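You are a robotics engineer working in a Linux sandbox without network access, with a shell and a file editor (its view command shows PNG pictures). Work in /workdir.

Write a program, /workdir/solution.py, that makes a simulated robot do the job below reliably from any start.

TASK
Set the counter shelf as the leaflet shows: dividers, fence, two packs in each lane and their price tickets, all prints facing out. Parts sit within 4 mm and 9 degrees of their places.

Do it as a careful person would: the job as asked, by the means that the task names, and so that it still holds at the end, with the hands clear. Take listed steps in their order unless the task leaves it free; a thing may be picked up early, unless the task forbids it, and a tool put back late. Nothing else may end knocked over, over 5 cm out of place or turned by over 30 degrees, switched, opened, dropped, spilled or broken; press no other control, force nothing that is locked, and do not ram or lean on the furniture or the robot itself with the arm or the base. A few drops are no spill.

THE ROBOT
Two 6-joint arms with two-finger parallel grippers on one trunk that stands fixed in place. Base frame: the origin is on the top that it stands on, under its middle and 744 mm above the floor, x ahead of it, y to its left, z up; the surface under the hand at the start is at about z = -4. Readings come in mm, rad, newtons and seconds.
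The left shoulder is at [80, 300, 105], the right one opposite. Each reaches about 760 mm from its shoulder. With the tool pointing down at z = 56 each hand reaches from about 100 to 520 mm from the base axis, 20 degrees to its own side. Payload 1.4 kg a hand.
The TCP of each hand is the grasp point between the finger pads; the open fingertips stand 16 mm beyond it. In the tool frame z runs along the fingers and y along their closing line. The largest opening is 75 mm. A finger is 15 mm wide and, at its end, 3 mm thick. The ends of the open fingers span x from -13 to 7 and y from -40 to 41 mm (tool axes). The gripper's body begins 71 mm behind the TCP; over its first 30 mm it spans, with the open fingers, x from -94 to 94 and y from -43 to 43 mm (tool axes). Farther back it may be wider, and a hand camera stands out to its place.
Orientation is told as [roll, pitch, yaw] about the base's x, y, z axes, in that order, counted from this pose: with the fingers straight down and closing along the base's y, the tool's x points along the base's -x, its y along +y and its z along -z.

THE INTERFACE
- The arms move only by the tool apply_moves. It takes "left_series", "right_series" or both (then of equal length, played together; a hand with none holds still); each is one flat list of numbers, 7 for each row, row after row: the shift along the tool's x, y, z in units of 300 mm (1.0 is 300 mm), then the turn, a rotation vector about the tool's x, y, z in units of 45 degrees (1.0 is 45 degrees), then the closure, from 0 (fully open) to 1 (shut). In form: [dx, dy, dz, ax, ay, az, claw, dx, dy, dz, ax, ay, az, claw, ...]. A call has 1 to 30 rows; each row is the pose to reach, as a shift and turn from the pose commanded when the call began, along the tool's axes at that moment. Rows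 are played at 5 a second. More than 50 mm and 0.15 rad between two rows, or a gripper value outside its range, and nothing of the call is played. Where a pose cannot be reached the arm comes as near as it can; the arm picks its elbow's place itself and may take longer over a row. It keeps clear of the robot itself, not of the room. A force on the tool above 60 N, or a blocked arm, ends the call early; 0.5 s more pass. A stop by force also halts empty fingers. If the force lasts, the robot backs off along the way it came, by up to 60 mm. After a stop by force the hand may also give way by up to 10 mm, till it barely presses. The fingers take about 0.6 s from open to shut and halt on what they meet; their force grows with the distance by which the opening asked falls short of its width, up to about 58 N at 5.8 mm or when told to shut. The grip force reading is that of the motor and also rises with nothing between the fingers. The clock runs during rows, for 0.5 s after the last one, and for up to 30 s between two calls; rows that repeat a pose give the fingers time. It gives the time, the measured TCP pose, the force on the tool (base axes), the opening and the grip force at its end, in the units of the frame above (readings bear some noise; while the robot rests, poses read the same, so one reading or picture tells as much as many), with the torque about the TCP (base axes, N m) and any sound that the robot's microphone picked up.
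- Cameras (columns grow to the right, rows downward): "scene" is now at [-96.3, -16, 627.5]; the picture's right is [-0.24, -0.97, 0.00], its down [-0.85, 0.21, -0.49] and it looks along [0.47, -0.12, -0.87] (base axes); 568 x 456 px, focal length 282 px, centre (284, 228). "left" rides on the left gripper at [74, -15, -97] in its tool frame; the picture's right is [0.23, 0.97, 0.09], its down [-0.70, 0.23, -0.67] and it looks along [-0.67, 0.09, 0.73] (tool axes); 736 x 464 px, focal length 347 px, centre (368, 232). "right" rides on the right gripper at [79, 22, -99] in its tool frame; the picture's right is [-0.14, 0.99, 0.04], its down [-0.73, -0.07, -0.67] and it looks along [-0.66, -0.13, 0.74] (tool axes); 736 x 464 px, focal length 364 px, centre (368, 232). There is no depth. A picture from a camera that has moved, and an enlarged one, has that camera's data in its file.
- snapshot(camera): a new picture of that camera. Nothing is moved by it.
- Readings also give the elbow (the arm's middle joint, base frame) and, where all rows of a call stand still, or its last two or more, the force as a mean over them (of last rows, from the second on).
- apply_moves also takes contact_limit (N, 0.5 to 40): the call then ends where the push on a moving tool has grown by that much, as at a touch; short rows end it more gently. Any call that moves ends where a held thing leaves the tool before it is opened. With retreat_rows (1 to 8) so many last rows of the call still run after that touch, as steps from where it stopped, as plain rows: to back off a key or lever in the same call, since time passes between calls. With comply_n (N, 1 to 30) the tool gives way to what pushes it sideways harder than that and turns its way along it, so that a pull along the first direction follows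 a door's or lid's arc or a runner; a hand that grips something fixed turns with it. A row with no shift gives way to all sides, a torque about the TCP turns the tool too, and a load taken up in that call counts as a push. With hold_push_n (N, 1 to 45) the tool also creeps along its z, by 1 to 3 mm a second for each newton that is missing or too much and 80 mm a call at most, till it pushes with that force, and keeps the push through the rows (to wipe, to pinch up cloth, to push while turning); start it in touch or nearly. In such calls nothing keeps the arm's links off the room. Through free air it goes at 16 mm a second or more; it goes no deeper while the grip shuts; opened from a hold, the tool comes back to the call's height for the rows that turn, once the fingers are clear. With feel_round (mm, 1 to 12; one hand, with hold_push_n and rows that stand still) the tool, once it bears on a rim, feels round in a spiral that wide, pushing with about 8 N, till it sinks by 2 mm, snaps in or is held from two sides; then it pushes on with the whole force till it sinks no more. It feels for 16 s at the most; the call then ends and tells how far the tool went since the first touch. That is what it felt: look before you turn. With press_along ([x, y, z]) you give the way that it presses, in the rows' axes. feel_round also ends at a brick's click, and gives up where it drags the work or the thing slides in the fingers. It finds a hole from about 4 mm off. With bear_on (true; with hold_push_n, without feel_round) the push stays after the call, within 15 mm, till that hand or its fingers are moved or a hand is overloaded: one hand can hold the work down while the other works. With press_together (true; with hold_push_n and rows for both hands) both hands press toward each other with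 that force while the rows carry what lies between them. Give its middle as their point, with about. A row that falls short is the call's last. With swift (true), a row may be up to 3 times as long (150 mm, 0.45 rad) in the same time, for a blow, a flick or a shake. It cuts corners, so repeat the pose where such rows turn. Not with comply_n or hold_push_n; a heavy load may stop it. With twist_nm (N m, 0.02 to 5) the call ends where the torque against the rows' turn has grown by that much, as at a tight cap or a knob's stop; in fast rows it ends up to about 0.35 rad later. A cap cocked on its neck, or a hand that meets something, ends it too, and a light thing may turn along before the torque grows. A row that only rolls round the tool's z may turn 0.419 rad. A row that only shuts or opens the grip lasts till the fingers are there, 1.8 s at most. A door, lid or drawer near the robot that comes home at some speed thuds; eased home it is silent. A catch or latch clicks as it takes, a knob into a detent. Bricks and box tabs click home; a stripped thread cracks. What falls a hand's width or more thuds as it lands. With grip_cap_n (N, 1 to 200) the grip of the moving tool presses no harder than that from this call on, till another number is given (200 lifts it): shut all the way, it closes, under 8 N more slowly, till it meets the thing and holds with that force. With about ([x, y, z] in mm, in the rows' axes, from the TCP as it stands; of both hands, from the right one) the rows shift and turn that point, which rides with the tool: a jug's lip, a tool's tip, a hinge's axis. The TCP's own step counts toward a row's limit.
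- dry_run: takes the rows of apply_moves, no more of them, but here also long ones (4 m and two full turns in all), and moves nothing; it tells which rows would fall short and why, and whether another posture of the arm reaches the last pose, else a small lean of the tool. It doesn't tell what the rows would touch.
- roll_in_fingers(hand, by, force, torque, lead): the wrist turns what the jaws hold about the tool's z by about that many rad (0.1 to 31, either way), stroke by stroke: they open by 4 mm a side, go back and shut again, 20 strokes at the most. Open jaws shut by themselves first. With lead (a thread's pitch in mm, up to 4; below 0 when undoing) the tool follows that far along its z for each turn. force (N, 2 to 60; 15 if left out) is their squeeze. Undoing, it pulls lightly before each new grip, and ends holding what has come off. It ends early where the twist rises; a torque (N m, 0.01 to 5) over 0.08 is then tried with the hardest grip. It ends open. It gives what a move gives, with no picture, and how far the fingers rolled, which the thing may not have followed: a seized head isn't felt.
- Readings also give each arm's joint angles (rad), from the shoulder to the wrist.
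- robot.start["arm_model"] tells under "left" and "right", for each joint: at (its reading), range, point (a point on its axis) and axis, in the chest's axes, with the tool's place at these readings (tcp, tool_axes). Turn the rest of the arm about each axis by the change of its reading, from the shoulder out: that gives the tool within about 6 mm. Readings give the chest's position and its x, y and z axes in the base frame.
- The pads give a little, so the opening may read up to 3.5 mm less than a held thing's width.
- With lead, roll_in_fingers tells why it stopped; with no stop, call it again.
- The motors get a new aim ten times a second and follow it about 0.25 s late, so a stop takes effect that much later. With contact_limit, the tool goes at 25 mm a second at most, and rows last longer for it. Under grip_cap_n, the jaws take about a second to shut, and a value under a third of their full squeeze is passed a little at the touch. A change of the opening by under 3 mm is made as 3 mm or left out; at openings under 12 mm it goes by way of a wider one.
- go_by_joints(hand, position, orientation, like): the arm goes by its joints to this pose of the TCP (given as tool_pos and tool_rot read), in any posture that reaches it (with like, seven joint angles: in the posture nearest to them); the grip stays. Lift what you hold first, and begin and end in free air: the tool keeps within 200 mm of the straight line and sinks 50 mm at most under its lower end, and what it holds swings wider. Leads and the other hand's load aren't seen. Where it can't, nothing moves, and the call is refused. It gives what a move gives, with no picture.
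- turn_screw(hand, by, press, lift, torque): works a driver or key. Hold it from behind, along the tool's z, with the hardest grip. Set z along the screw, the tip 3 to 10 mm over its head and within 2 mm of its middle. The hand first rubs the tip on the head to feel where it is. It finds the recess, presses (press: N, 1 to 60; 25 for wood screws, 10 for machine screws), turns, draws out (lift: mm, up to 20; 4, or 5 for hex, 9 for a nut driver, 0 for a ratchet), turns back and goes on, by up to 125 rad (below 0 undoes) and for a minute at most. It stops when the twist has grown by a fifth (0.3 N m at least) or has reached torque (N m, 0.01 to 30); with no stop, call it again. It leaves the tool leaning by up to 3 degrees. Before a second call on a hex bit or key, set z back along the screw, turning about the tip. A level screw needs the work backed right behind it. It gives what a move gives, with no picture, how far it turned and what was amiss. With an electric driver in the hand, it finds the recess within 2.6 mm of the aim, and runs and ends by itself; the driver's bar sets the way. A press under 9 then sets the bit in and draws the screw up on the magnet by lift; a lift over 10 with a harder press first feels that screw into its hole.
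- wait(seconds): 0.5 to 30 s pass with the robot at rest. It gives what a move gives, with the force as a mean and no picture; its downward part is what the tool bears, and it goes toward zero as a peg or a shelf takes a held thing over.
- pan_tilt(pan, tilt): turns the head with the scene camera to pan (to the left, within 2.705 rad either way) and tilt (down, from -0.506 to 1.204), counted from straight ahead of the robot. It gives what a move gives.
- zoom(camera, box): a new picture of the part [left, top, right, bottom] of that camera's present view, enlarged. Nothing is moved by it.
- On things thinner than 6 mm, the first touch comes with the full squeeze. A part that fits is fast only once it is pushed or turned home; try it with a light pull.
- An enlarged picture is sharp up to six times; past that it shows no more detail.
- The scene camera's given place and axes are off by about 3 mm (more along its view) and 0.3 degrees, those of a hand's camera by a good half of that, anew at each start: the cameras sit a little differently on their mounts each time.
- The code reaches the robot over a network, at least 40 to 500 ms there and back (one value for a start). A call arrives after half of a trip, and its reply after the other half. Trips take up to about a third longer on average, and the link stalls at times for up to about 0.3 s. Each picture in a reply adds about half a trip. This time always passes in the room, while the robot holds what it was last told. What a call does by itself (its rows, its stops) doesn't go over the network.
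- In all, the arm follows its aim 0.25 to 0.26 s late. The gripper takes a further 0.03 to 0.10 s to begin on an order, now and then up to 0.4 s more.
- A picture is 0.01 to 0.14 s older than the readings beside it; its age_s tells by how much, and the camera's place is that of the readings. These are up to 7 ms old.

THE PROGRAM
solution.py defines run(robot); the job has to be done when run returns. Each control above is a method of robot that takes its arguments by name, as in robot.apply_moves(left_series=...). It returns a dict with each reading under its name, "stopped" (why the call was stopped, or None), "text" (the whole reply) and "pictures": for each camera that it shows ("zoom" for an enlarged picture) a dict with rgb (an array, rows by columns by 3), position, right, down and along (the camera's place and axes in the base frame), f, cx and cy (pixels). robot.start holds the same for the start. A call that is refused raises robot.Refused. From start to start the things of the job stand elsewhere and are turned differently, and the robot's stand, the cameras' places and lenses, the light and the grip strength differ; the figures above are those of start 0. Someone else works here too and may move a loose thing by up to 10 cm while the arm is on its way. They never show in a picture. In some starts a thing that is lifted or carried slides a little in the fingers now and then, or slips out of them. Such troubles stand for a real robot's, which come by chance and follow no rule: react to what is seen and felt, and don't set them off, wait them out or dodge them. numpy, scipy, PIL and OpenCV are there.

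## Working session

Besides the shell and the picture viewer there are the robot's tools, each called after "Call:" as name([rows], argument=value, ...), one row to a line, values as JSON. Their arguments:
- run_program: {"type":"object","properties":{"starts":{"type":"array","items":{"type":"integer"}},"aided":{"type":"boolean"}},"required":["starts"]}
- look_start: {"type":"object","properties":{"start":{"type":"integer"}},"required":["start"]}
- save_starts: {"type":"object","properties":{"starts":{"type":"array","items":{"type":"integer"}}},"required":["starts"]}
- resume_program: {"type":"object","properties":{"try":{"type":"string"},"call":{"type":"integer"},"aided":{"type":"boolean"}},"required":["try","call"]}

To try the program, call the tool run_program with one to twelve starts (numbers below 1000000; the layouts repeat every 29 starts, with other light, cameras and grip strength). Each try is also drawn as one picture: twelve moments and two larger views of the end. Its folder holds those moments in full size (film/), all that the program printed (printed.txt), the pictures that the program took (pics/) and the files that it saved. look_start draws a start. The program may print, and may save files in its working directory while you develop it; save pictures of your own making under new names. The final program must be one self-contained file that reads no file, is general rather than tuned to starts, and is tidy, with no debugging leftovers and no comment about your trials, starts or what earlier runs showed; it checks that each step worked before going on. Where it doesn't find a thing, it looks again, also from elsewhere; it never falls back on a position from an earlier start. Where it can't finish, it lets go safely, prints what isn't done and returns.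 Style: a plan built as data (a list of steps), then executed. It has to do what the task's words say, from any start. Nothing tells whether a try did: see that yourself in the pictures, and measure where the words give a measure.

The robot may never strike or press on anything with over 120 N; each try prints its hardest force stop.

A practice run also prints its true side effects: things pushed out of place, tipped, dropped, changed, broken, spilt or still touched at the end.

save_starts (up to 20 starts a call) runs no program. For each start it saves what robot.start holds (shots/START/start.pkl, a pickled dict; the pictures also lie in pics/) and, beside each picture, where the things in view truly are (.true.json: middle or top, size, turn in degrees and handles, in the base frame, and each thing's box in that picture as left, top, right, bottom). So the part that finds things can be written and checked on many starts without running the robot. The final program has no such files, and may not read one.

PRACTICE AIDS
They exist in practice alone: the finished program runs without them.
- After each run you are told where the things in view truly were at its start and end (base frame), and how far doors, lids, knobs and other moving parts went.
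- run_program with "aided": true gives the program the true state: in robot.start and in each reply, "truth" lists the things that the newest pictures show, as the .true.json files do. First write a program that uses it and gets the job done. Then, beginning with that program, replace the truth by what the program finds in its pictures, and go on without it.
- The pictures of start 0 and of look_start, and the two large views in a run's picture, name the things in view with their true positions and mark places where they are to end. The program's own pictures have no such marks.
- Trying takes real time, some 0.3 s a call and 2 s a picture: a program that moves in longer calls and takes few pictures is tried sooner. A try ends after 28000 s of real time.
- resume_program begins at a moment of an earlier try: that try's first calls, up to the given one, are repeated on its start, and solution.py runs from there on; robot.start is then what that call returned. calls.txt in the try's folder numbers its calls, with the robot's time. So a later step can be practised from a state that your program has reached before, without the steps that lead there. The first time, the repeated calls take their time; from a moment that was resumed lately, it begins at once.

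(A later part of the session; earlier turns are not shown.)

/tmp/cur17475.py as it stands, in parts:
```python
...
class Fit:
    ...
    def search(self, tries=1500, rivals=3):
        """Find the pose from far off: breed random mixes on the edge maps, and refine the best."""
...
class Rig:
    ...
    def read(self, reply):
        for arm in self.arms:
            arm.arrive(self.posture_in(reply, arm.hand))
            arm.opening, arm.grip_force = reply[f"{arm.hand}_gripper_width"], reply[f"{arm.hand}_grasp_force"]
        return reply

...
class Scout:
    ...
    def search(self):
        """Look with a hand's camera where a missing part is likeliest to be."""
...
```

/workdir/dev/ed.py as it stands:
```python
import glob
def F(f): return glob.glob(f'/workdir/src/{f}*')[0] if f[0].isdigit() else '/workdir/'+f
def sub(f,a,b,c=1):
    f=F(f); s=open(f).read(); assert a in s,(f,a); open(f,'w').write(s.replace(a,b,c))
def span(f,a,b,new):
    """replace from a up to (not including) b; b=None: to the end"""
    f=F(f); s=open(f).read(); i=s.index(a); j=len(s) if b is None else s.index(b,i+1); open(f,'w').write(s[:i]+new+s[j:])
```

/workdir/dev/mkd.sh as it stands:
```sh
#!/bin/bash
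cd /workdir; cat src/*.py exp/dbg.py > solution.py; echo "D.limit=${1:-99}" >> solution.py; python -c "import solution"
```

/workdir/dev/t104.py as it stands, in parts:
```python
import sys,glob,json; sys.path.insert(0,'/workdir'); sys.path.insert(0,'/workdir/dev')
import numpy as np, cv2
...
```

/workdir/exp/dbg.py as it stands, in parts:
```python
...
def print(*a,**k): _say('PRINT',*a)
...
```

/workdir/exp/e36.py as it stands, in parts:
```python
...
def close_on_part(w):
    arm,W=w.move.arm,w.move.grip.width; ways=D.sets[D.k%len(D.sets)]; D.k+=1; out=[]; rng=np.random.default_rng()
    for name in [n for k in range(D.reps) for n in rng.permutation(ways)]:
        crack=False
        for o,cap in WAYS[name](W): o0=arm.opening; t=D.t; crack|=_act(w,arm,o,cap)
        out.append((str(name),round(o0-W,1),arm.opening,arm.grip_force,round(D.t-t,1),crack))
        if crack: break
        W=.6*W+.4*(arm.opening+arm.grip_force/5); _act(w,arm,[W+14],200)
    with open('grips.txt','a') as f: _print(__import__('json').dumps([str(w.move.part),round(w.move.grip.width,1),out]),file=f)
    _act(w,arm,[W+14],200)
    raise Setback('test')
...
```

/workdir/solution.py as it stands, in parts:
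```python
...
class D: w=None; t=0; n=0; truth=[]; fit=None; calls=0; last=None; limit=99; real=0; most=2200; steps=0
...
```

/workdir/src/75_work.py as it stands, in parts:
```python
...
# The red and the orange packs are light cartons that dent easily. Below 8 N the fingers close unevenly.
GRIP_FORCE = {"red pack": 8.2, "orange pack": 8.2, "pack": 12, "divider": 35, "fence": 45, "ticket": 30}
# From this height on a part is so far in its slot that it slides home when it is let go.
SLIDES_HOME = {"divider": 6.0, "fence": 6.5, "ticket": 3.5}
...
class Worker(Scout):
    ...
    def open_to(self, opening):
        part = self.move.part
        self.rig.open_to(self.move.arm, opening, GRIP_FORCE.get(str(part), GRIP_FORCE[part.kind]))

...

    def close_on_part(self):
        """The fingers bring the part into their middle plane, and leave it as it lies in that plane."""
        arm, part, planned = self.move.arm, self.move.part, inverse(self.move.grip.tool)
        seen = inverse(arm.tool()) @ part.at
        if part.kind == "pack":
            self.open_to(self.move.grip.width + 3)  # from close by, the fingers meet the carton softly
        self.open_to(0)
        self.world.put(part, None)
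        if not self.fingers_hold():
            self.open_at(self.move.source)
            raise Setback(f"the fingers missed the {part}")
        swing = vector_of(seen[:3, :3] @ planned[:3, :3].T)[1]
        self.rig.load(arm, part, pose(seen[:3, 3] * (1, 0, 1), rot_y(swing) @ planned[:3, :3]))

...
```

```bash
cd /workdir; cat > dev/gq.py <<'E'
import glob,json,sys,collections,numpy as np
N=collections.defaultdict(list); cr=[]
for f in sorted(glob.glob(f'/workdir/runs/{sys.argv[1]}_*/grips.txt')):
    for l in open(f):
        p,W,out=json.loads(l)
        for k,o in enumerate(out): N[o[0]].append(o[1:])
        if out[-1][-1]: cr.append(f"{f.split('start')[1].split('/')[0]}{p[0]} {out[-1][0]}#{len(out)} g{out[-1][1]} d{W-out[-2][2] if len(out)>1 else 0:.1f} max{max([o[3] for o in out[:-1]]+[0])}")
for n,v in sorted(N.items()):
    v=np.array(v,float); ok=v[:,4]==0
    print(n,len(v),'cracks',int((~ok).sum()),'force',np.percentile(v[ok,2],[0,5,25,50,75,95,100]).round(1),'t',np.median(v[:,3]))
print('; '.join(sorted(cr,key=lambda s:s.split()[1])))
E
python dev/gq.py 054
```

```text
A 223 cracks 11 force [ 4.7  6.   8.7  9.6 10.2 11.2 12.1] t 1.2
B 267 cracks 7 force [ 4.5  6.2  8.3  9.3 10.  11.1 11.9] t 1.4
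C 217 cracks 1 force [ 4.3  5.5  6.2  7.1  9.5 10.5 11.7] t 1.6
D 48 cracks 4 force [ 4.2  5.1  5.9  7.1  8.4  9.8 10.3] t 1.4
E 49 cracks 5 force [ 2.5  2.7  5.8  6.4  7.8 16.4 20.4] t 1.4
63o A#15 g1.9 d3.8 max9.8; 58r A#16 g2.1 d1.8 max10.7; 110r A#17 g4.7 d3.4 max9.6; 87o A#20 g2.2 d4.0 max11.6; 52r A#22 g2.0 d3.4 max9.7; 66o A#3 g2.0 d2.6 max5.5; 63r A#42 g3.9 d2.8 max11.2; 66r A#6 g2.2 d3.2 max7.1; 80r A#7 g4.1 d4.0 max7.7; 80o A#7 g4.6 d3.5 max8.1; 52o A#8 g2.0 d3.0 max8.6; 87r B#15 g5.4 d3.7 max10.5; 87o B#16 g5.0 d4.0 max9.6; 51r B#2 g5.6 d1.2 max9.7; 49o B#25 g5.7 d3.1 max9.8; 58r B#3 g5.4 d1.1 max10.5; 110r B#5 g5.1 d3.1 max8.1; 58o B#5 g5.1 d1.1 max10.8; 61r C#7 g9.2 d3.7 max6.8; 32r D#4 g6.3 d2.6 max15.1; 63r D#4 g5.9 d4.1 max14.7; 66o D#6 g6.4 d3.2 max6.3; 110o D#9 g6.3 d3.4 max8.0; 58o E#20 g5.8 d3.4 max16.6; 49r E#3 g6.4 d1.9 max8.6; 52r E#4 g5.6 d1.7 max8.0; 87r E#4 g6.4 d1.5 max8.2; 61o E#5 g6.1 d2.8 max8.7
```

```bash
cd /workdir; grep -n "_PLAY" src/*.py | cut -c1-170; cat >> dev/gq.py <<'E'
V=np.array([o for n,v in N.items() if n in sys.argv[2] for o in v],float)
for g in np.arange(1,19,.75):
    s=(V[:,0]>=g)&(V[:,0]<g+.75); ok=s&(V[:,4]==0)
    if ok.sum()>4: print(g,s.sum(),int(V[s,4].sum()),np.percentile(V[ok,2],[10,50,90]).round(1),V[ok,2].mean().round(1),end=' | ')
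E
python dev/gq.py 054 ABC | tail -1; python - <<'E'
import json,glob
for r in ('051','110'):
  for f in glob.glob(f'/workdir/runs/054_start{int(r)}/grips.txt'):
    for l in open(f):
        p,W,out=json.loads(l)
        if len(out)>15: print(r,p,W,' '.join(f'{o[0]}{o[2]}/{o[3]}' for o in out[:24]))
E
```

```text
src/60_plan.py:17:LEAST_PLAY, MOST_PLAY = 7.0, 18.0
src/60_plan.py:143:        gaps = self.gaps(postures, grip.width + LEAST_PLAY, part.body(inverse(grip.tool)))
src/60_plan.py:212:                and Room(world, arm).route(arm.q, take[1], grip.width + LEAST_PLAY))
src/75_work.py:40:        space = Room(self.world, arm, [self.move.part]).gaps(self.postures(site)[:2], width + LEAST_PLAY)[:, 1].min()
src/75_work.py:41:        self.open_to(width + np.clip(space + LEAST_PLAY / 2, LEAST_PLAY, MOST_PLAY))
src/75_work.py:230:        self.open_to(self.move.grip.width + LEAST_PLAY)
1.75 104 7 [ 8.5  9.7 11. ] 9.6 | 2.5 29 0 [7.9 9.  9.8] 9.0 | 3.25 24 1 [ 5.4  7.2 11. ] 8.1 | 4.0 51 3 [ 6.2  9.9 11. ] 9.0 | 4.75 157 5 [ 8.2  9.6 10.9] 9.4 | 5.5 125 2 [ 6.3  8.8 10.5] 8.6 | 8.5 154 1 [ 5.7  7.2 10.1] 7.8 | 9.25 61 0 [5.9 6.6 9.7] 7.3 | 051 orange pack 49.5 B48.3/11.2 A48.3/11.2 C48.4/10.1 A48.4/9.3 B48.4/10.3 C48.8/6.7 A48.4/8.8 B48.3/11.9 C48.8/6.2 C48.3/10.8 B48.8/7.3 A48.4/11.0 A48.4/10.3 B48.8/5.6 C48.6/7.5 B48.3/11.2 C48.6/7.9 A48.3/11.0 B48.4/10.5 A48.3/11.6 C48.8/7.1 B48.3/11.2 C48.4/9.8 A48.4/9.0
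051 red pack 49.5 E47.7/6.5 B47.4/11.1 D47.9/6.9 B47.5/9.2 E47.9/7.1 D47.9/6.0 E47.1/19.1 D47.2/6.6 B47.2/5.7 E47.2/5.8 D47.1/7.2 B46.8/10.7 D47.2/5.1 E46.6/6.9 B46.4/9.3 E46.4/5.0 B46.0/9.3 D46.0/9.3 D46.4/6.7 B45.9/11.3 E46.4/6.6 D46.4/6.0 B46.0/9.3 E46.4/6.3
110 red pack 51.3 A51.2/4.9 C50.8/7.1 B50.2/8.3 A49.8/8.2 C49.8/6.2 B49.5/8.5 A48.8/8.6 B49.2/7.0 C48.8/8.8 A48.2/8.7 B48.2/8.8 C48.5/6.1 A47.9/9.6 B47.9/6.2 C47.9/8.9 C47.9/5.8 A47.5/9.4
110 orange pack 51.3 C50.5/8.8 B50.5/9.8 A50.5/9.1 B49.8/9.2 A49.5/10.5 C49.5/9.3 A48.8/10.3 C49.2/6.8 B48.8/9.0 C49.2/6.2 A48.8/9.4 B48.5/10.5 A48.2/10.8 B48.5/7.1 C48.5/5.7 A48.2/10.9 B47.9/10.7 C48.2/7.2 A48.2/6.1 C47.9/9.3 B47.9/9.9 A47.9/9.7 C48.2/6.9 B47.9/9.5
```

```bash
cd /workdir; dev/mkd.sh; cat exp/e36.py - >> solution.py <<'E'
_g=lambda:np.random.default_rng().uniform(6.5,17)
def _ramp(W,step):
    g=_g(); return [([W+g],200),([*np.arange(W+g-step,W-12,-step),0],8.0)]
def _fix(way):
    def f(W):
        w=way(W); return [([w[0][0][0]+3.5],200)]*int(abs(w[0][0][0]-D.w.move.arm.opening)<3.3)+w
    return f
WAYS={'C':lambda W:[([W+_g()],200),([0],8.0)],'F':lambda W:_ramp(W,4),'G':lambda W:_ramp(W,2)}
D.sets=[list('CCC'),list('CCF'),list('CFG')]; D.reps=16
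def _judge(robot): pass
E
sed -i 's/; _act(w,arm,\[W+14\],200)$//' solution.py; python -c "import solution"; tail -n 42 solution.py | head -14
```

```text
def _act(w,arm,openings,cap):
    rows=[x for o in openings for x in (0,0,0,0,0,0,float(1-min(max(o,0),75)/75))]
    r=w.rig.read(w.rig.robot.apply_moves(**{arm.hand+'_series':rows},grip_cap_n=cap)); w.rig.closure[arm]=rows[-1]
    if r['stopped']: w.rig.aim[arm]=arm.q; w.rig.adrift.add(arm)
    return 'heard: crack' in r['text']
def close_on_part(w):
    arm,W=w.move.arm,w.move.grip.width; ways=D.sets[D.k%len(D.sets)]; D.k+=1; out=[]; rng=np.random.default_rng()
    for name in [n for k in range(D.reps) for n in rng.permutation(ways)]:
        crack=False
        for o,cap in WAYS[name](W): o0=arm.opening; t=D.t; crack|=_act(w,arm,o,cap)
        out.append((str(name),round(o0-W,1),arm.opening,arm.grip_force,round(D.t-t,1),crack))
        if crack: break
        W=.6*W+.4*(arm.opening+arm.grip_force/5)
```

Call:
run_program(starts=[58,87,66,80,110,52,49,61], aided=true)

```text
start 58: the program ran to its end; ended at 435 s after 265 calls; force stops 0; side effects: lane tape broken; lane tape broken; lane glue broken; lane glue broken; the hand isn't clear of lane glue; picture: runs/055_start58/film.png
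truly, at the start (base frame, mm): counter shelf middle [297.0, -155.0, 56.0], turned 176.0 degrees; shelf divider middle [192.0, 202.0, 23.0], turned -93.0 degrees; shelf divider middle [203.0, 166.0, 23.0], turned -94.0 degrees; shelf divider middle [196.0, 133.0, 23.0], turned -89.0 degrees; front fence middle [140.0, -96.0, 17.0], turned -94.0 degrees; tape pack middle [251.0, -270.0, 33.0], turned 116.0 degrees; tape pack middle [66.0, 111.0, 33.0], turned 29.0 degrees; crayon box middle [-25.0, -228.0, 40.0], turned 33.0 degrees; crayon box middle [410.0, -415.0, 40.0], turned 101.0 degrees; yellow price ticket middle [147.0, -311.0, 17.0], turned -98.0 degrees; chalk box middle [231.0, 269.0, 36.0], turned -44.0 degrees; chalk box middle [66.0, -142.0, 36.0], turned 41.0 degrees; glue stick pack middle [293.0, 123.0, 38.0], turned 116.0 degrees; glue stick pack middle [198.0, -506.0, 38.0], turned 161.0 degrees; orange price ticket middle [176.0, -322.0, 17.0], turned 86.0 degrees; tester sign middle [433.0, 383.0, 53.0], turned -94.0 degrees
truly, at the end (base frame, mm): counter shelf middle [297.0, -155.0, 56.0], turned 176.0 degrees; shelf divider middle [192.0, 202.0, 23.0], turned -93.0 degrees; shelf divider middle [203.0, 166.0, 23.0], turned -94.0 degrees; shelf divider middle [196.0, 133.0, 23.0], turned -89.0 degrees; front fence middle [140.0, -96.0, 17.0], turned -94.0 degrees; tape pack middle [252.0, -269.0, 33.0], turned 116.0 degrees; tape pack middle [68.0, 112.0, 33.0], turned 29.0 degrees; crayon box middle [410.0, -415.0, 40.0], turned 101.0 degrees; yellow price ticket middle [147.0, -311.0, 17.0], turned -98.0 degrees; chalk box middle [231.0, 269.0, 36.0], turned -44.0 degrees; chalk box middle [66.0, -142.0, 36.0], turned 41.0 degrees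; blue price ticket middle [125.0, -393.0, 17.0], turned 86.0 degrees; glue stick pack middle [294.0, 122.0, 38.0], turned 115.0 degrees; glue stick pack middle [198.0, -506.0, 38.0], turned 161.0 degrees; orange price ticket middle [176.0, -322.0, 17.0], turned 86.0 degrees
cpu 31 calls 264

start 87: the program ran to its end; ended at 345 s after 226 calls; force stops 0; side effects: lane tape broken; lane tape broken; lane glue broken; lane glue broken; picture: runs/055_start87/film.png
truly, at the start (base frame, mm): counter shelf middle [297.0, -155.0, 56.0], turned 176.0 degrees; shelf divider middle [192.0, 202.0, 23.0], turned -93.0 degrees; shelf divider middle [203.0, 166.0, 23.0], turned -94.0 degrees; shelf divider middle [196.0, 133.0, 23.0], turned -89.0 degrees; front fence middle [140.0, -96.0, 17.0], turned -94.0 degrees; tape pack middle [251.0, -270.0, 33.0], turned 116.0 degrees; tape pack middle [66.0, 111.0, 33.0], turned 29.0 degrees; crayon box middle [-25.0, -228.0, 40.0], turned 33.0 degrees; crayon box middle [410.0, -415.0, 40.0], turned 101.0 degrees; yellow price ticket middle [147.0, -311.0, 17.0], turned -98.0 degrees; chalk box middle [231.0, 269.0, 36.0], turned -44.0 degrees; chalk box middle [66.0, -142.0, 36.0], turned 41.0 degrees; glue stick pack middle [293.0, 123.0, 38.0], turned 116.0 degrees; glue stick pack middle [198.0, -506.0, 38.0], turned 161.0 degrees; orange price ticket middle [176.0, -322.0, 17.0], turned 86.0 degrees; tester sign middle [433.0, 383.0, 53.0], turned -94.0 degrees
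truly, at the end (base frame, mm): counter shelf middle [297.0, -155.0, 56.0], turned 176.0 degrees; shelf divider middle [192.0, 202.0, 23.0], turned -93.0 degrees; shelf divider middle [203.0, 166.0, 23.0], turned -94.0 degrees; shelf divider middle [196.0, 133.0, 23.0], turned -89.0 degrees; front fence middle [140.0, -96.0, 17.0], turned -94.0 degrees; tape pack middle [251.0, -270.0, 33.0], turned 116.0 degrees; crayon box middle [410.0, -415.0, 40.0], turned 101.0 degrees; yellow price ticket middle [147.0, -311.0, 17.0], turned -98.0 degrees; chalk box middle [231.0, 269.0, 36.0], turned -44.0 degrees; glue stick pack middle [293.0, 123.0, 38.0], turned 115.0 degrees; orange price ticket middle [176.0, -322.0, 17.0], turned 86.0 degrees; blue swirl top middle [296.0, 436.0, 14.0], turned 5.0 degrees; leaflet middle [548.0, -127.0, 125.0], turned -94.0 degrees; orange swirl top middle [373.0, 455.0, 14.0], turned 118.0 degrees; yellow swirl top middle [269.0, 491.0, 14.0], turned -84.0 degrees
cpu 28 calls 225

start 66: the program ran to its end; ended at 270 s after 152 calls; force stops 0; side effects: lane tape broken; lane glue broken; lane glue broken; picture: runs/055_start66/film.png
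truly, at the start (base frame, mm): counter shelf middle [343.0, 172.0, 52.0], turned -107.0 degrees; shelf divider middle [202.0, 457.0, 20.0], turned -85.0 degrees; shelf divider middle [215.0, 420.0, 20.0], turned -85.0 degrees; shelf divider middle [225.0, 373.0, 20.0], turned -77.0 degrees; front fence middle [205.0, 175.0, 14.0], turned -82.0 degrees; tape pack middle [437.0, -210.0, 29.0], turned -38.0 degrees; tape pack middle [433.0, 6.0, 29.0], turned 49.0 degrees; red price ticket middle [269.0, -62.0, 14.0], turned -83.0 degrees; crayon box middle [367.0, 517.0, 36.0], turned 19.0 degrees; crayon box middle [134.0, -148.0, 36.0], turned -140.0 degrees; yellow price ticket middle [236.0, -61.0, 14.0], turned -100.0 degrees; chalk box middle [295.0, 419.0, 33.0], turned -129.0 degrees; chalk box middle [227.0, 540.0, 33.0], turned 123.0 degrees; blue price ticket middle [222.0, -138.0, 14.0], turned 92.0 degrees; glue stick pack middle [74.0, 461.0, 35.0], turned -45.0 degrees; glue stick pack middle [142.0, -53.0, 35.0], turned -177.0 degrees
truly, at the end (base frame, mm): counter shelf middle [360.0, 235.0, 52.0], turned -107.0 degrees; shelf divider middle [202.0, 457.0, 20.0], turned -85.0 degrees; shelf divider middle [215.0, 420.0, 20.0], turned -85.0 degrees; shelf divider middle [225.0, 373.0, 20.0], turned -77.0 degrees; front fence middle [205.0, 175.0, 14.0], turned -82.0 degrees; tape pack middle [433.0, 5.0, 29.0], turned 49.0 degrees; crayon box middle [367.0, 517.0, 36.0], turned 19.0 degrees; chalk box middle [295.0, 419.0, 33.0], turned -129.0 degrees; chalk box middle [227.0, 540.0, 33.0], turned 123.0 degrees; glue stick pack middle [74.0, 462.0, 35.0], turned -45.0 degrees; red swirl top middle [136.0, 656.0, 10.0], turned 80.0 degrees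; blue swirl top middle [239.0, 655.0, 10.0], turned 57.0 degrees; orange swirl top middle [356.0, 652.0, 10.0], turned -155.0 degrees; yellow swirl top middle [251.0, 773.0, 10.0], turned -90.0 degrees; tester sign middle [402.0, 684.0, 51.0], turned -85.0 degrees
cpu 29 calls 151

start 80: the program ran to its end; ended at 252 s after 141 calls; force stops 0; side effects: lane tape broken; lane tape broken; lane glue broken; the hand isn't clear of lane shelf; picture: runs/055_start80/film.png
truly, at the start (base frame, mm): counter shelf middle [293.0, 113.0, 56.0], turned -95.0 degrees; shelf divider middle [265.0, 386.0, 22.0], turned -99.0 degrees; shelf divider middle [257.0, 351.0, 22.0], turned -96.0 degrees; shelf divider middle [244.0, 312.0, 22.0], turned -90.0 degrees; front fence middle [192.0, 78.0, 17.0], turned -94.0 degrees; tape pack middle [496.0, 366.0, 32.0], turned 70.0 degrees; tape pack middle [233.0, 490.0, 32.0], turned 162.0 degrees; red price ticket middle [229.0, -136.0, 17.0], turned 86.0 degrees; crayon box middle [407.0, 275.0, 39.0], turned -147.0 degrees; crayon box middle [508.0, -256.0, 39.0], turned 96.0 degrees; yellow price ticket middle [197.0, -208.0, 17.0], turned 92.0 degrees; chalk box middle [386.0, -275.0, 36.0], turned -25.0 degrees; chalk box middle [70.0, -144.0, 36.0], turned 159.0 degrees; blue price ticket middle [175.0, -141.0, 17.0], turned 86.0 degrees; glue stick pack middle [408.0, 155.0, 38.0], turned -23.0 degrees; glue stick pack middle [414.0, 60.0, 38.0], turned 112.0 degrees
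truly, at the end (base frame, mm): counter shelf middle [293.0, 113.0, 56.0], turned -95.0 degrees; shelf divider middle [265.0, 386.0, 22.0], turned -99.0 degrees; shelf divider middle [257.0, 351.0, 22.0], turned -96.0 degrees; shelf divider middle [244.0, 312.0, 22.0], turned -90.0 degrees; front fence middle [192.0, 78.0, 17.0], turned -94.0 degrees; tape pack middle [496.0, 366.0, 32.0], turned 70.0 degrees; tape pack middle [233.0, 490.0, 32.0], turned 163.0 degrees; crayon box middle [407.0, 275.0, 39.0], turned -147.0 degrees; glue stick pack middle [408.0, 155.0, 38.0], turned -23.0 degrees; glue stick pack middle [415.0, 60.0, 38.0], turned 112.0 degrees; leaflet middle [569.0, 48.0, 131.0], turned -96.0 degrees; tester sign middle [485.0, 568.0, 58.0], turned -94.0 degrees
cpu 27 calls 140

start 110: the program ran to its end; ended at 397 s after 227 calls; force stops 0; side effects: lane tape broken; lane tape broken; lane glue broken; lane glue broken; picture: runs/055_start110/film.png
truly, at the start (base frame, mm): counter shelf middle [314.0, -103.0, 56.0], turned -83.0 degrees; shelf divider middle [273.0, 237.0, 21.0], turned -108.0 degrees; shelf divider middle [236.0, 203.0, 21.0], turned -95.0 degrees; shelf divider middle [255.0, 163.0, 21.0], turned -88.0 degrees; front fence middle [198.0, -56.0, 15.0], turned -96.0 degrees; tape pack middle [233.0, -474.0, 31.0], turned 171.0 degrees; tape pack middle [552.0, 246.0, 31.0], turned -144.0 degrees; crayon box middle [119.0, -24.0, 39.0], turned -112.0 degrees; crayon box middle [0.0, -161.0, 39.0], turned -141.0 degrees; yellow price ticket middle [211.0, -291.0, 15.0], turned -98.0 degrees; chalk box middle [442.0, -171.0, 35.0], turned -153.0 degrees; chalk box middle [357.0, -364.0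, 35.0], turned 85.0 degrees; blue price ticket middle [179.0, -283.0, 15.0], turned -96.0 degrees; glue stick pack middle [365.0, 170.0, 37.0], turned -42.0 degrees; glue stick pack middle [441.0, 149.0, 37.0], turned 53.0 degrees; tester sign middle [506.0, 361.0, 52.0], turned -96.0 degrees
truly, at the end (base frame, mm): counter shelf middle [314.0, -103.0, 56.0], turned -83.0 degrees; front fence middle [198.0, -56.0, 15.0], turned -96.0 degrees; tape pack middle [552.0, 246.0, 31.0], turned -144.0 degrees; chalk box middle [442.0, -171.0, 35.0], turned -153.0 degrees; glue stick pack middle [365.0, 170.0, 37.0], turned -42.0 degrees; glue stick pack middle [442.0, 149.0, 37.0], turned 54.0 degrees; leaflet middle [603.0, -107.0, 133.0], turned -96.0 degrees
cpu 28 calls 226

start 52: the program ran to its end; ended at 388 s after 208 calls; force stops 0; side effects: lane tape broken; lane tape broken; lane glue broken; lane glue broken; picture: runs/055_start52/film.png
truly, at the start (base frame, mm): counter shelf middle [314.0, -103.0, 56.0], turned -83.0 degrees; shelf divider middle [273.0, 237.0, 21.0], turned -108.0 degrees; shelf divider middle [236.0, 203.0, 21.0], turned -95.0 degrees; shelf divider middle [255.0, 163.0, 21.0], turned -88.0 degrees; front fence middle [198.0, -56.0, 15.0], turned -96.0 degrees; tape pack middle [233.0, -474.0, 31.0], turned 171.0 degrees; tape pack middle [552.0, 246.0, 31.0], turned -144.0 degrees; red price ticket middle [219.0, -368.0, 15.0], turned -96.0 degrees; crayon box middle [119.0, -24.0, 39.0], turned -112.0 degrees; crayon box middle [0.0, -161.0, 39.0], turned -141.0 degrees; yellow price ticket middle [211.0, -291.0, 15.0], turned -98.0 degrees; chalk box middle [442.0, -171.0, 35.0], turned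 -153.0 degrees; chalk box middle [357.0, -364.0, 35.0], turned 85.0 degrees; blue price ticket middle [179.0, -283.0, 15.0], turned -96.0 degrees; glue stick pack middle [365.0, 170.0, 37.0], turned -42.0 degrees; glue stick pack middle [441.0, 149.0, 37.0], turned 53.0 degrees
truly, at the end (base frame, mm): counter shelf middle [314.0, -103.0, 56.0], turned -83.0 degrees; front fence middle [198.0, -56.0, 15.0], turned -96.0 degrees; tape pack middle [552.0, 247.0, 31.0], turned -145.0 degrees; chalk box middle [442.0, -171.0, 35.0], turned -153.0 degrees; glue stick pack middle [364.0, 171.0, 37.0], turned -42.0 degrees; glue stick pack middle [442.0, 150.0, 37.0], turned 53.0 degrees; tester sign middle [506.0, 361.0, 52.0], turned -96.0 degrees; leaflet middle [603.0, -107.0, 133.0], turned -96.0 degrees
cpu 27 calls 207

start 49: the program ran to its end; ended at 433 s after 278 calls; force stops 0; side effects: lane tape broken; lane tape broken; picture: runs/055_start49/film.png
truly, at the start (base frame, mm): counter shelf middle [347.0, 1.0, 61.0], turned -71.0 degrees; shelf divider middle [245.0, 255.0, 26.0], turned -93.0 degrees; shelf divider middle [243.0, 215.0, 26.0], turned -83.0 degrees; shelf divider middle [236.0, 174.0, 26.0], turned -88.0 degrees; front fence middle [228.0, -53.0, 20.0], turned -85.0 degrees; tape pack middle [478.0, 271.0, 36.0], turned -53.0 degrees; tape pack middle [85.0, 128.0, 36.0], turned 14.0 degrees; red price ticket middle [308.0, -347.0, 20.0], turned -85.0 degrees; crayon box middle [458.0, -340.0, 44.0], turned 58.0 degrees; crayon box middle [333.0, 274.0, 44.0], turned 137.0 degrees; yellow price ticket middle [301.0, -268.0, 20.0], turned 95.0 degrees; chalk box middle [140.0, -19.0, 40.0], turned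 13.0 degrees; chalk box middle [374.0, -266.0, 40.0], turned 174.0 degrees; blue price ticket middle [279.0, -347.0, 20.0], turned 97.0 degrees; glue stick pack middle [320.0, -446.0, 42.0], turned -59.0 degrees; glue stick pack middle [492.0, -15.0, 42.0], turned -68.0 degrees
truly, at the end (base frame, mm): counter shelf middle [347.0, 1.0, 61.0], turned -71.0 degrees; shelf divider middle [243.0, 215.0, 26.0], turned -83.0 degrees; shelf divider middle [236.0, 174.0, 26.0], turned -88.0 degrees; front fence middle [228.0, -53.0, 20.0], turned -85.0 degrees; tape pack middle [477.0, 272.0, 36.0], turned -53.0 degrees; red price ticket middle [308.0, -347.0, 20.0], turned -85.0 degrees; crayon box middle [458.0, -340.0, 44.0], turned 58.0 degrees; crayon box middle [333.0, 274.0, 44.0], turned 137.0 degrees; yellow price ticket middle [301.0, -268.0, 20.0], turned 95.0 degrees; chalk box middle [140.0, -19.0, 40.0], turned 13.0 degrees; chalk box middle [374.0, -266.0, 40.0], turned 174.0 degrees; blue price ticket middle [279.0, -347.0, 20.0], turned 97.0 degrees; glue stick pack middle [320.0, -446.0, 42.0], turned -59.0 degrees; glue stick pack middle [493.0, -15.0, 42.0], turned -68.0 degrees; orange price ticket middle [262.0, -272.0, 20.0], turned -83.0 degrees
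cpu 27 calls 277

start 61: the program ran to its end; ended at 407 s after 250 calls; force stops 0; side effects: lane tape broken; lane glue broken; picture: runs/055_start61/film.png
truly, at the start (base frame, mm): counter shelf middle [290.0, -272.0, 58.0], turned -99.0 degrees; shelf divider middle [223.0, -5.0, 22.0], turned -93.0 degrees; shelf divider middle [221.0, -46.0, 22.0], turned -93.0 degrees; shelf divider middle [216.0, -76.0, 22.0], turned -96.0 degrees; front fence middle [174.0, -299.0, 15.0], turned -93.0 degrees; tape pack middle [439.0, -139.0, 32.0], turned 68.0 degrees; tape pack middle [203.0, 47.0, 32.0], turned -157.0 degrees; red price ticket middle [175.0, -609.0, 15.0], turned -101.0 degrees; crayon box middle [412.0, -364.0, 40.0], turned -149.0 degrees; crayon box middle [85.0, -577.0, 40.0], turned 87.0 degrees; yellow price ticket middle [196.0, -608.0, 15.0], turned -103.0 degrees; chalk box middle [355.0, -541.0, 36.0], turned -159.0 degrees; chalk box middle [368.0, -46.0, 36.0], turned 149.0 degrees; blue price ticket middle [218.0, -520.0, 15.0], turned -93.0 degrees; glue stick pack middle [245.0, -676.0, 38.0], turned 44.0 degrees; glue stick pack middle [35.0, -489.0, 38.0], turned 102.0 degrees
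truly, at the end (base frame, mm): counter shelf middle [290.0, -272.0, 58.0], turned -99.0 degrees; shelf divider middle [223.0, -5.0, 22.0], turned -93.0 degrees; shelf divider middle [221.0, -46.0, 22.0], turned -93.0 degrees; shelf divider middle [216.0, -76.0, 22.0], turned -96.0 degrees; front fence middle [174.0, -299.0, 15.0], turned -93.0 degrees; tape pack middle [439.0, -138.0, 32.0], turned 68.0 degrees; tape pack middle [203.0, 47.0, 32.0], turned -157.0 degrees; crayon box middle [412.0, -364.0, 40.0], turned -149.0 degrees; crayon box middle [85.0, -577.0, 40.0], turned 87.0 degrees; chalk box middle [368.0, -46.0, 36.0], turned 149.0 degrees; glue stick pack middle [35.0, -489.0, 38.0], turned 102.0 degrees
cpu 30 calls 249
```

```bash
cd /workdir; python dev/gq.py 055 C; echo; python dev/gq.py 055 F | tail -1
```

```text
C 311 cracks 17 force [ 4.8  5.5  6.4  8.4  9.6 10.8 11.9] t 1.8
F 74 cracks 2 force [ 5.1  5.5  6.8  8.2  9.9 10.8 12. ] t 2.2
G 23 cracks 7 force [ 6.2  6.6  7.4  8.2  9.  10.2 10.3] t 3.4
52r C#10 g6.7 d3.4 max9.9; 110r C#12 g13.5 d3.1 max9.2; 87o C#12 g15.8 d3.2 max10.5; 52o C#21 g16.1 d3.0 max11.0; 87o C#23 g16.5 d4.2 max9.0; 110o C#30 g13.2 d3.4 max11.2; 58r C#31 g6.9 d3.4 max12.0; 49r C#35 g11.2 d4.3 max9.8; 66r C#5 g11.9 d3.4 max6.7; 66o C#6 g17.2 d2.9 max5.8; 110o C#7 g9.6 d3.1 max7.7; 80r C#7 g11.8 d3.8 max7.3; 80o C#7 g9.7 d3.6 max8.0; 52o C#8 g13.6 d3.0 max8.4; 61r C#8 g10.2 d3.4 max6.9; 58r C#9 g14.0 d3.1 max10.3; 87r C#9 g9.3 d2.6 max9.4; 58o F#10 g12.7 d1.5 max10.9; 110r F#7 g9.9 d2.8 max8.1; 66o G#1 g11.5 d0.0 max0; 52r G#11 g14.1 d2.4 max10.2; 58o G#18 g11.0 d3.7 max10.5; 87r G#4 g9.8 d2.3 max10.1; 49r G#5 g13.7 d1.6 max8.1; 80r G#7 g13.8 d3.0 max8.2; 61o G#9 g14.6 d1.3 max8.3
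6.25 18 2 [ 5.4  7.3 10.1] 7.5 | 7.0 17 0 [ 6.4  8.7 10.4] 8.4 | 7.75 30 0 [ 7.4  9.4 10.4] 9.1 | 8.5 27 0 [5.8 6.8 8.8] 7.2 | 9.25 16 3 [ 5.6  6.  11.1] 7.6 | 10.0 20 1 [ 6.   9.4 10.4] 8.7 | 10.75 16 1 [ 5.3  8.9 10.2] 8.1 | 11.5 22 2 [6.  7.  9.7] 7.6 | 12.25 20 0 [ 5.2  6.8 10. ] 7.3 | 13.0 23 3 [ 6.2  9.8 10.5] 8.9 | 13.75 12 1 [5.8 8.7 9.5] 8.2 | 14.5 31 0 [5.8 7.4 9.8] 7.7 | 15.25 22 1 [ 5.6  8.  10.9] 8.2 | 16.0 25 2 [ 6.5  9.3 11. ] 9.0 | 16.75 11 1 [ 7.8  8.9 10.4] 9.1 | 
7.0 6 0 [ 6.6 10.1 11.4] 9.4 | 8.5 6 0 [7.2 8.4 9.7] 8.4 | 10.0 5 0 [ 5.9  6.2 10.6] 7.8 | 12.25 7 1 [ 6.2  7.7 10.6] 8.2 | 13.0 7 0 [ 5.8  9.5 10.3] 8.4 | 13.75 5 0 [ 7.9  9.7 10.7] 9.4 | 14.5 9 0 [ 6.8  8.1 10. ] 8.3 | 
```

```bash
cd /workdir; sed -n 1,62p src/50_arm.py; cat > /tmp/w.py <<'E'
import glob,re,numpy as np,json
rows=[]
for run in sorted(glob.glob('/workdir/runs/04[234]_*')):
    L=open(run+'/log.txt').read().splitlines(); E={}
    for l in L:
        m=re.search(r' (left|right) \[(.*)\]$',l)
        if m and len(m[2].split())==20: E[m[1]]=np.array(m[2].split(),float)
    seen=set(); pre=None
    for l in L:
        w=l.split()
        if len(w)>5 and w[2]=='MOVE': col=w[3] if w[4]=='pack' else None; hand='left' if "'left'" in l else 'right'
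        if len(w)>5 and w[2]=='open' and col:
            if w[3]=='0' and pre and float(w[4])>20 and hand in E:
                W=pre-3; key=(col,W>44)
                if key not in seen: rows.append((col in('red','orange'),W,float(w[4])+float(w[5])/5-W,float(w[4])-W,*E[hand][[6,7,8,9,10]]))
                seen.add(key)
            pre=float(w[3])
R=np.array(rows,float)
for soft in (1,0):
    r=R[R[:,0]==soft]; print(soft,len(r),'W0-W',np.percentile(r[:,2],[2,10,50,90,98]).round(2),'open-W',np.percentile(r[:,3],[2,10,50,90,98]).round(2),'corr',np.corrcoef(r[:,2:].T)[0].round(2),r[:,4:].std(0).round(1))
E
python /tmp/w.py
```

```text
# ---------------------------------------------------------------------------
# An arm, and where it truly is
# ---------------------------------------------------------------------------

# Expected errors: joint zeros (6), sag of shoulder and elbow (2), place (3), lean (2) and scale of the stand.
# Then shifts and turns: of the camera on its bracket, of the tool as it is just now, and of a held part.
ERROR_SPREAD = np.repeat([0.03, 0.006, 7.0, 0.004, 0.008, 1.3, 0.003, 1.8, 0.005, 0], [6, 2, 3, 2, 1, 3, 3, 3, 3, 6])
BRACKET, PASSING, SLIDE = slice(14, 20), slice(20, 26), slice(26, 32)
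# How a part may have shifted and turned between the fingers, in the tool's axes.
SLIDING = np.r_[np.zeros(26), 1.0, 0.4, 1.0, 0.01, 0.02, 0.005]
# Where else to look for it: how far it may have dropped and swung.
SLIDE_DROPS, SLIDE_SWINGS = (0, 5, 11, 17), (0, -0.12, 0.12, -0.24, 0.24)
# How far the tool may shift and turn all at once, as a joint falls through its play.
BACKLASH = np.repeat([0, 2.0, 0.012, 0], [20, 3, 3, 6])


def nudge(change):
    return pose(change[:3], rot_of(change[3:]))


class Arm:
    """Maps between postures as read and poses in the world, and learns that map from pictures (a Kalman filter)."""

    def __init__(self, hand, mount, is_allowed):
        self.hand, self.mount, self.base = hand, mount, ARM_BASE[hand]
        self.is_allowed = is_allowed  # tells whether the robot lets an arm take a posture
        self.q = self.opening = self.grip_force = None
        self.part = self.grasp = None  # what the hand holds, and its pose in the tool's frame when it was taken
        self.forget()

    def forget(self):
        self.errors, self.covariance, self.sightings = 0 * ERROR_SPREAD, np.diag(ERROR_SPREAD ** 2), 0

    def arrive(self, q):
        """The farther the arm has gone, the less is left of the tool's passing error."""
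        kept = np.ones_like(self.errors)
        kept[PASSING] = 0.96 * math.exp(-way_length([q if self.q is None else self.q, q]) / 600)
        self.q, self.errors = q, kept * self.errors
        self.covariance = np.outer(kept, kept) * self.covariance + np.diag((1 - kept ** 2) * ERROR_SPREAD ** 2)

    def hold(self, part, grasp=None):
        self.part, self.grasp = part, grasp
        self.errors[SLIDE] = self.covariance[SLIDE] = self.covariance[:, SLIDE] = 0
        self.covariance += np.diag(0.8 * SLIDING) ** 2

    @staticmethod
    def bend(q, errors):
        upper, fore = math.sin(q[1]), math.sin(q[1] + q[2] - FOREARM_BEND)
        return errors[:6] + (0, errors[6] * (upper + 0.7 * fore), errors[7] * fore, 0, 0, 0)

    def tool(self, q=None, errors=None):
        """The tool's pose in the world."""
        q, errors = self.q if q is None else q, self.errors if errors is None else errors
        tool, lean, passing = forward(self.hand, q + self.bend(q, errors)), rot_of((*errors[11:13], 0)), errors[PASSING]
        position = self.base + errors[8:11] + passing[:3] + (1 + errors[13]) * lean @ (tool[:3, 3] - self.base)
        return pose(position, rot_of(passing[3:]) @ lean @ tool[:3, :3])

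    def camera(self, q=None, errors=None):
        return self.tool(q, errors) @ self.mount @ nudge((self.errors if errors is None else errors)[BRACKET])

1 111 W0-W [-0.71 -0.02  0.98  1.98  2.58] open-W [-2.08 -1.6  -0.8   0.1   0.48] corr [ 1.    0.87  0.12  0.18  0.07  0.06 -0.  ] [1.3 1.1 8.9 3.6 2.8]
0 109 W0-W [1.06 1.7  2.46 3.32 3.92] open-W [-0.88 -0.7  -0.1   0.52  0.8 ] corr [ 1.    0.76  0.15  0.27 -0.11  0.07  0.25] [1.2 1.1 9.3 4.  2.8]
```

```bash
cd /workdir; cat > /tmp/e.py <<'E'
import sys; sys.path.insert(0,'/workdir/dev')
from ed import *
sub('75','''GRIP_FORCE = {"red pack": 8.2, "orange pack": 8.2, "pack": 12, "divider": 35, "fence": 45, "ticket": 30}
''','''GRIP_FORCE = {"red pack": 8.0, "orange pack": 8.0, "pack": 12, "divider": 35, "fence": 45, "ticket": 30}
# Under a cap on their force the fingers close in steps of 3 mm. With this much play, the last step meets a carton
# softly. Only without a cap do they take an opening exactly.
RUN_UP, NO_CAP = 8.9, 200
''')
sub('75','''        if part.kind == "pack":
            self.open_to(self.move.grip.width + 3)  # from close by, the fingers meet the carton softly
''','''        if part.kind == "pack":
            self.take_run_up()
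''')
sub('75','''    def close_on_part(self):''','''    def take_run_up(self):
        """Set the opening from which to close on a carton. A small change has to go by way of another opening."""
        arm, opening = self.move.arm, self.move.grip.width + RUN_UP
        if abs(arm.opening - opening) < 3.5:
            self.open_to(opening - 5)
        self.rig.open_to(arm, opening, NO_CAP)

    def close_on_part(self):''')
E
python /tmp/e.py; dev/mkd.sh
```

```text
(no output)
```

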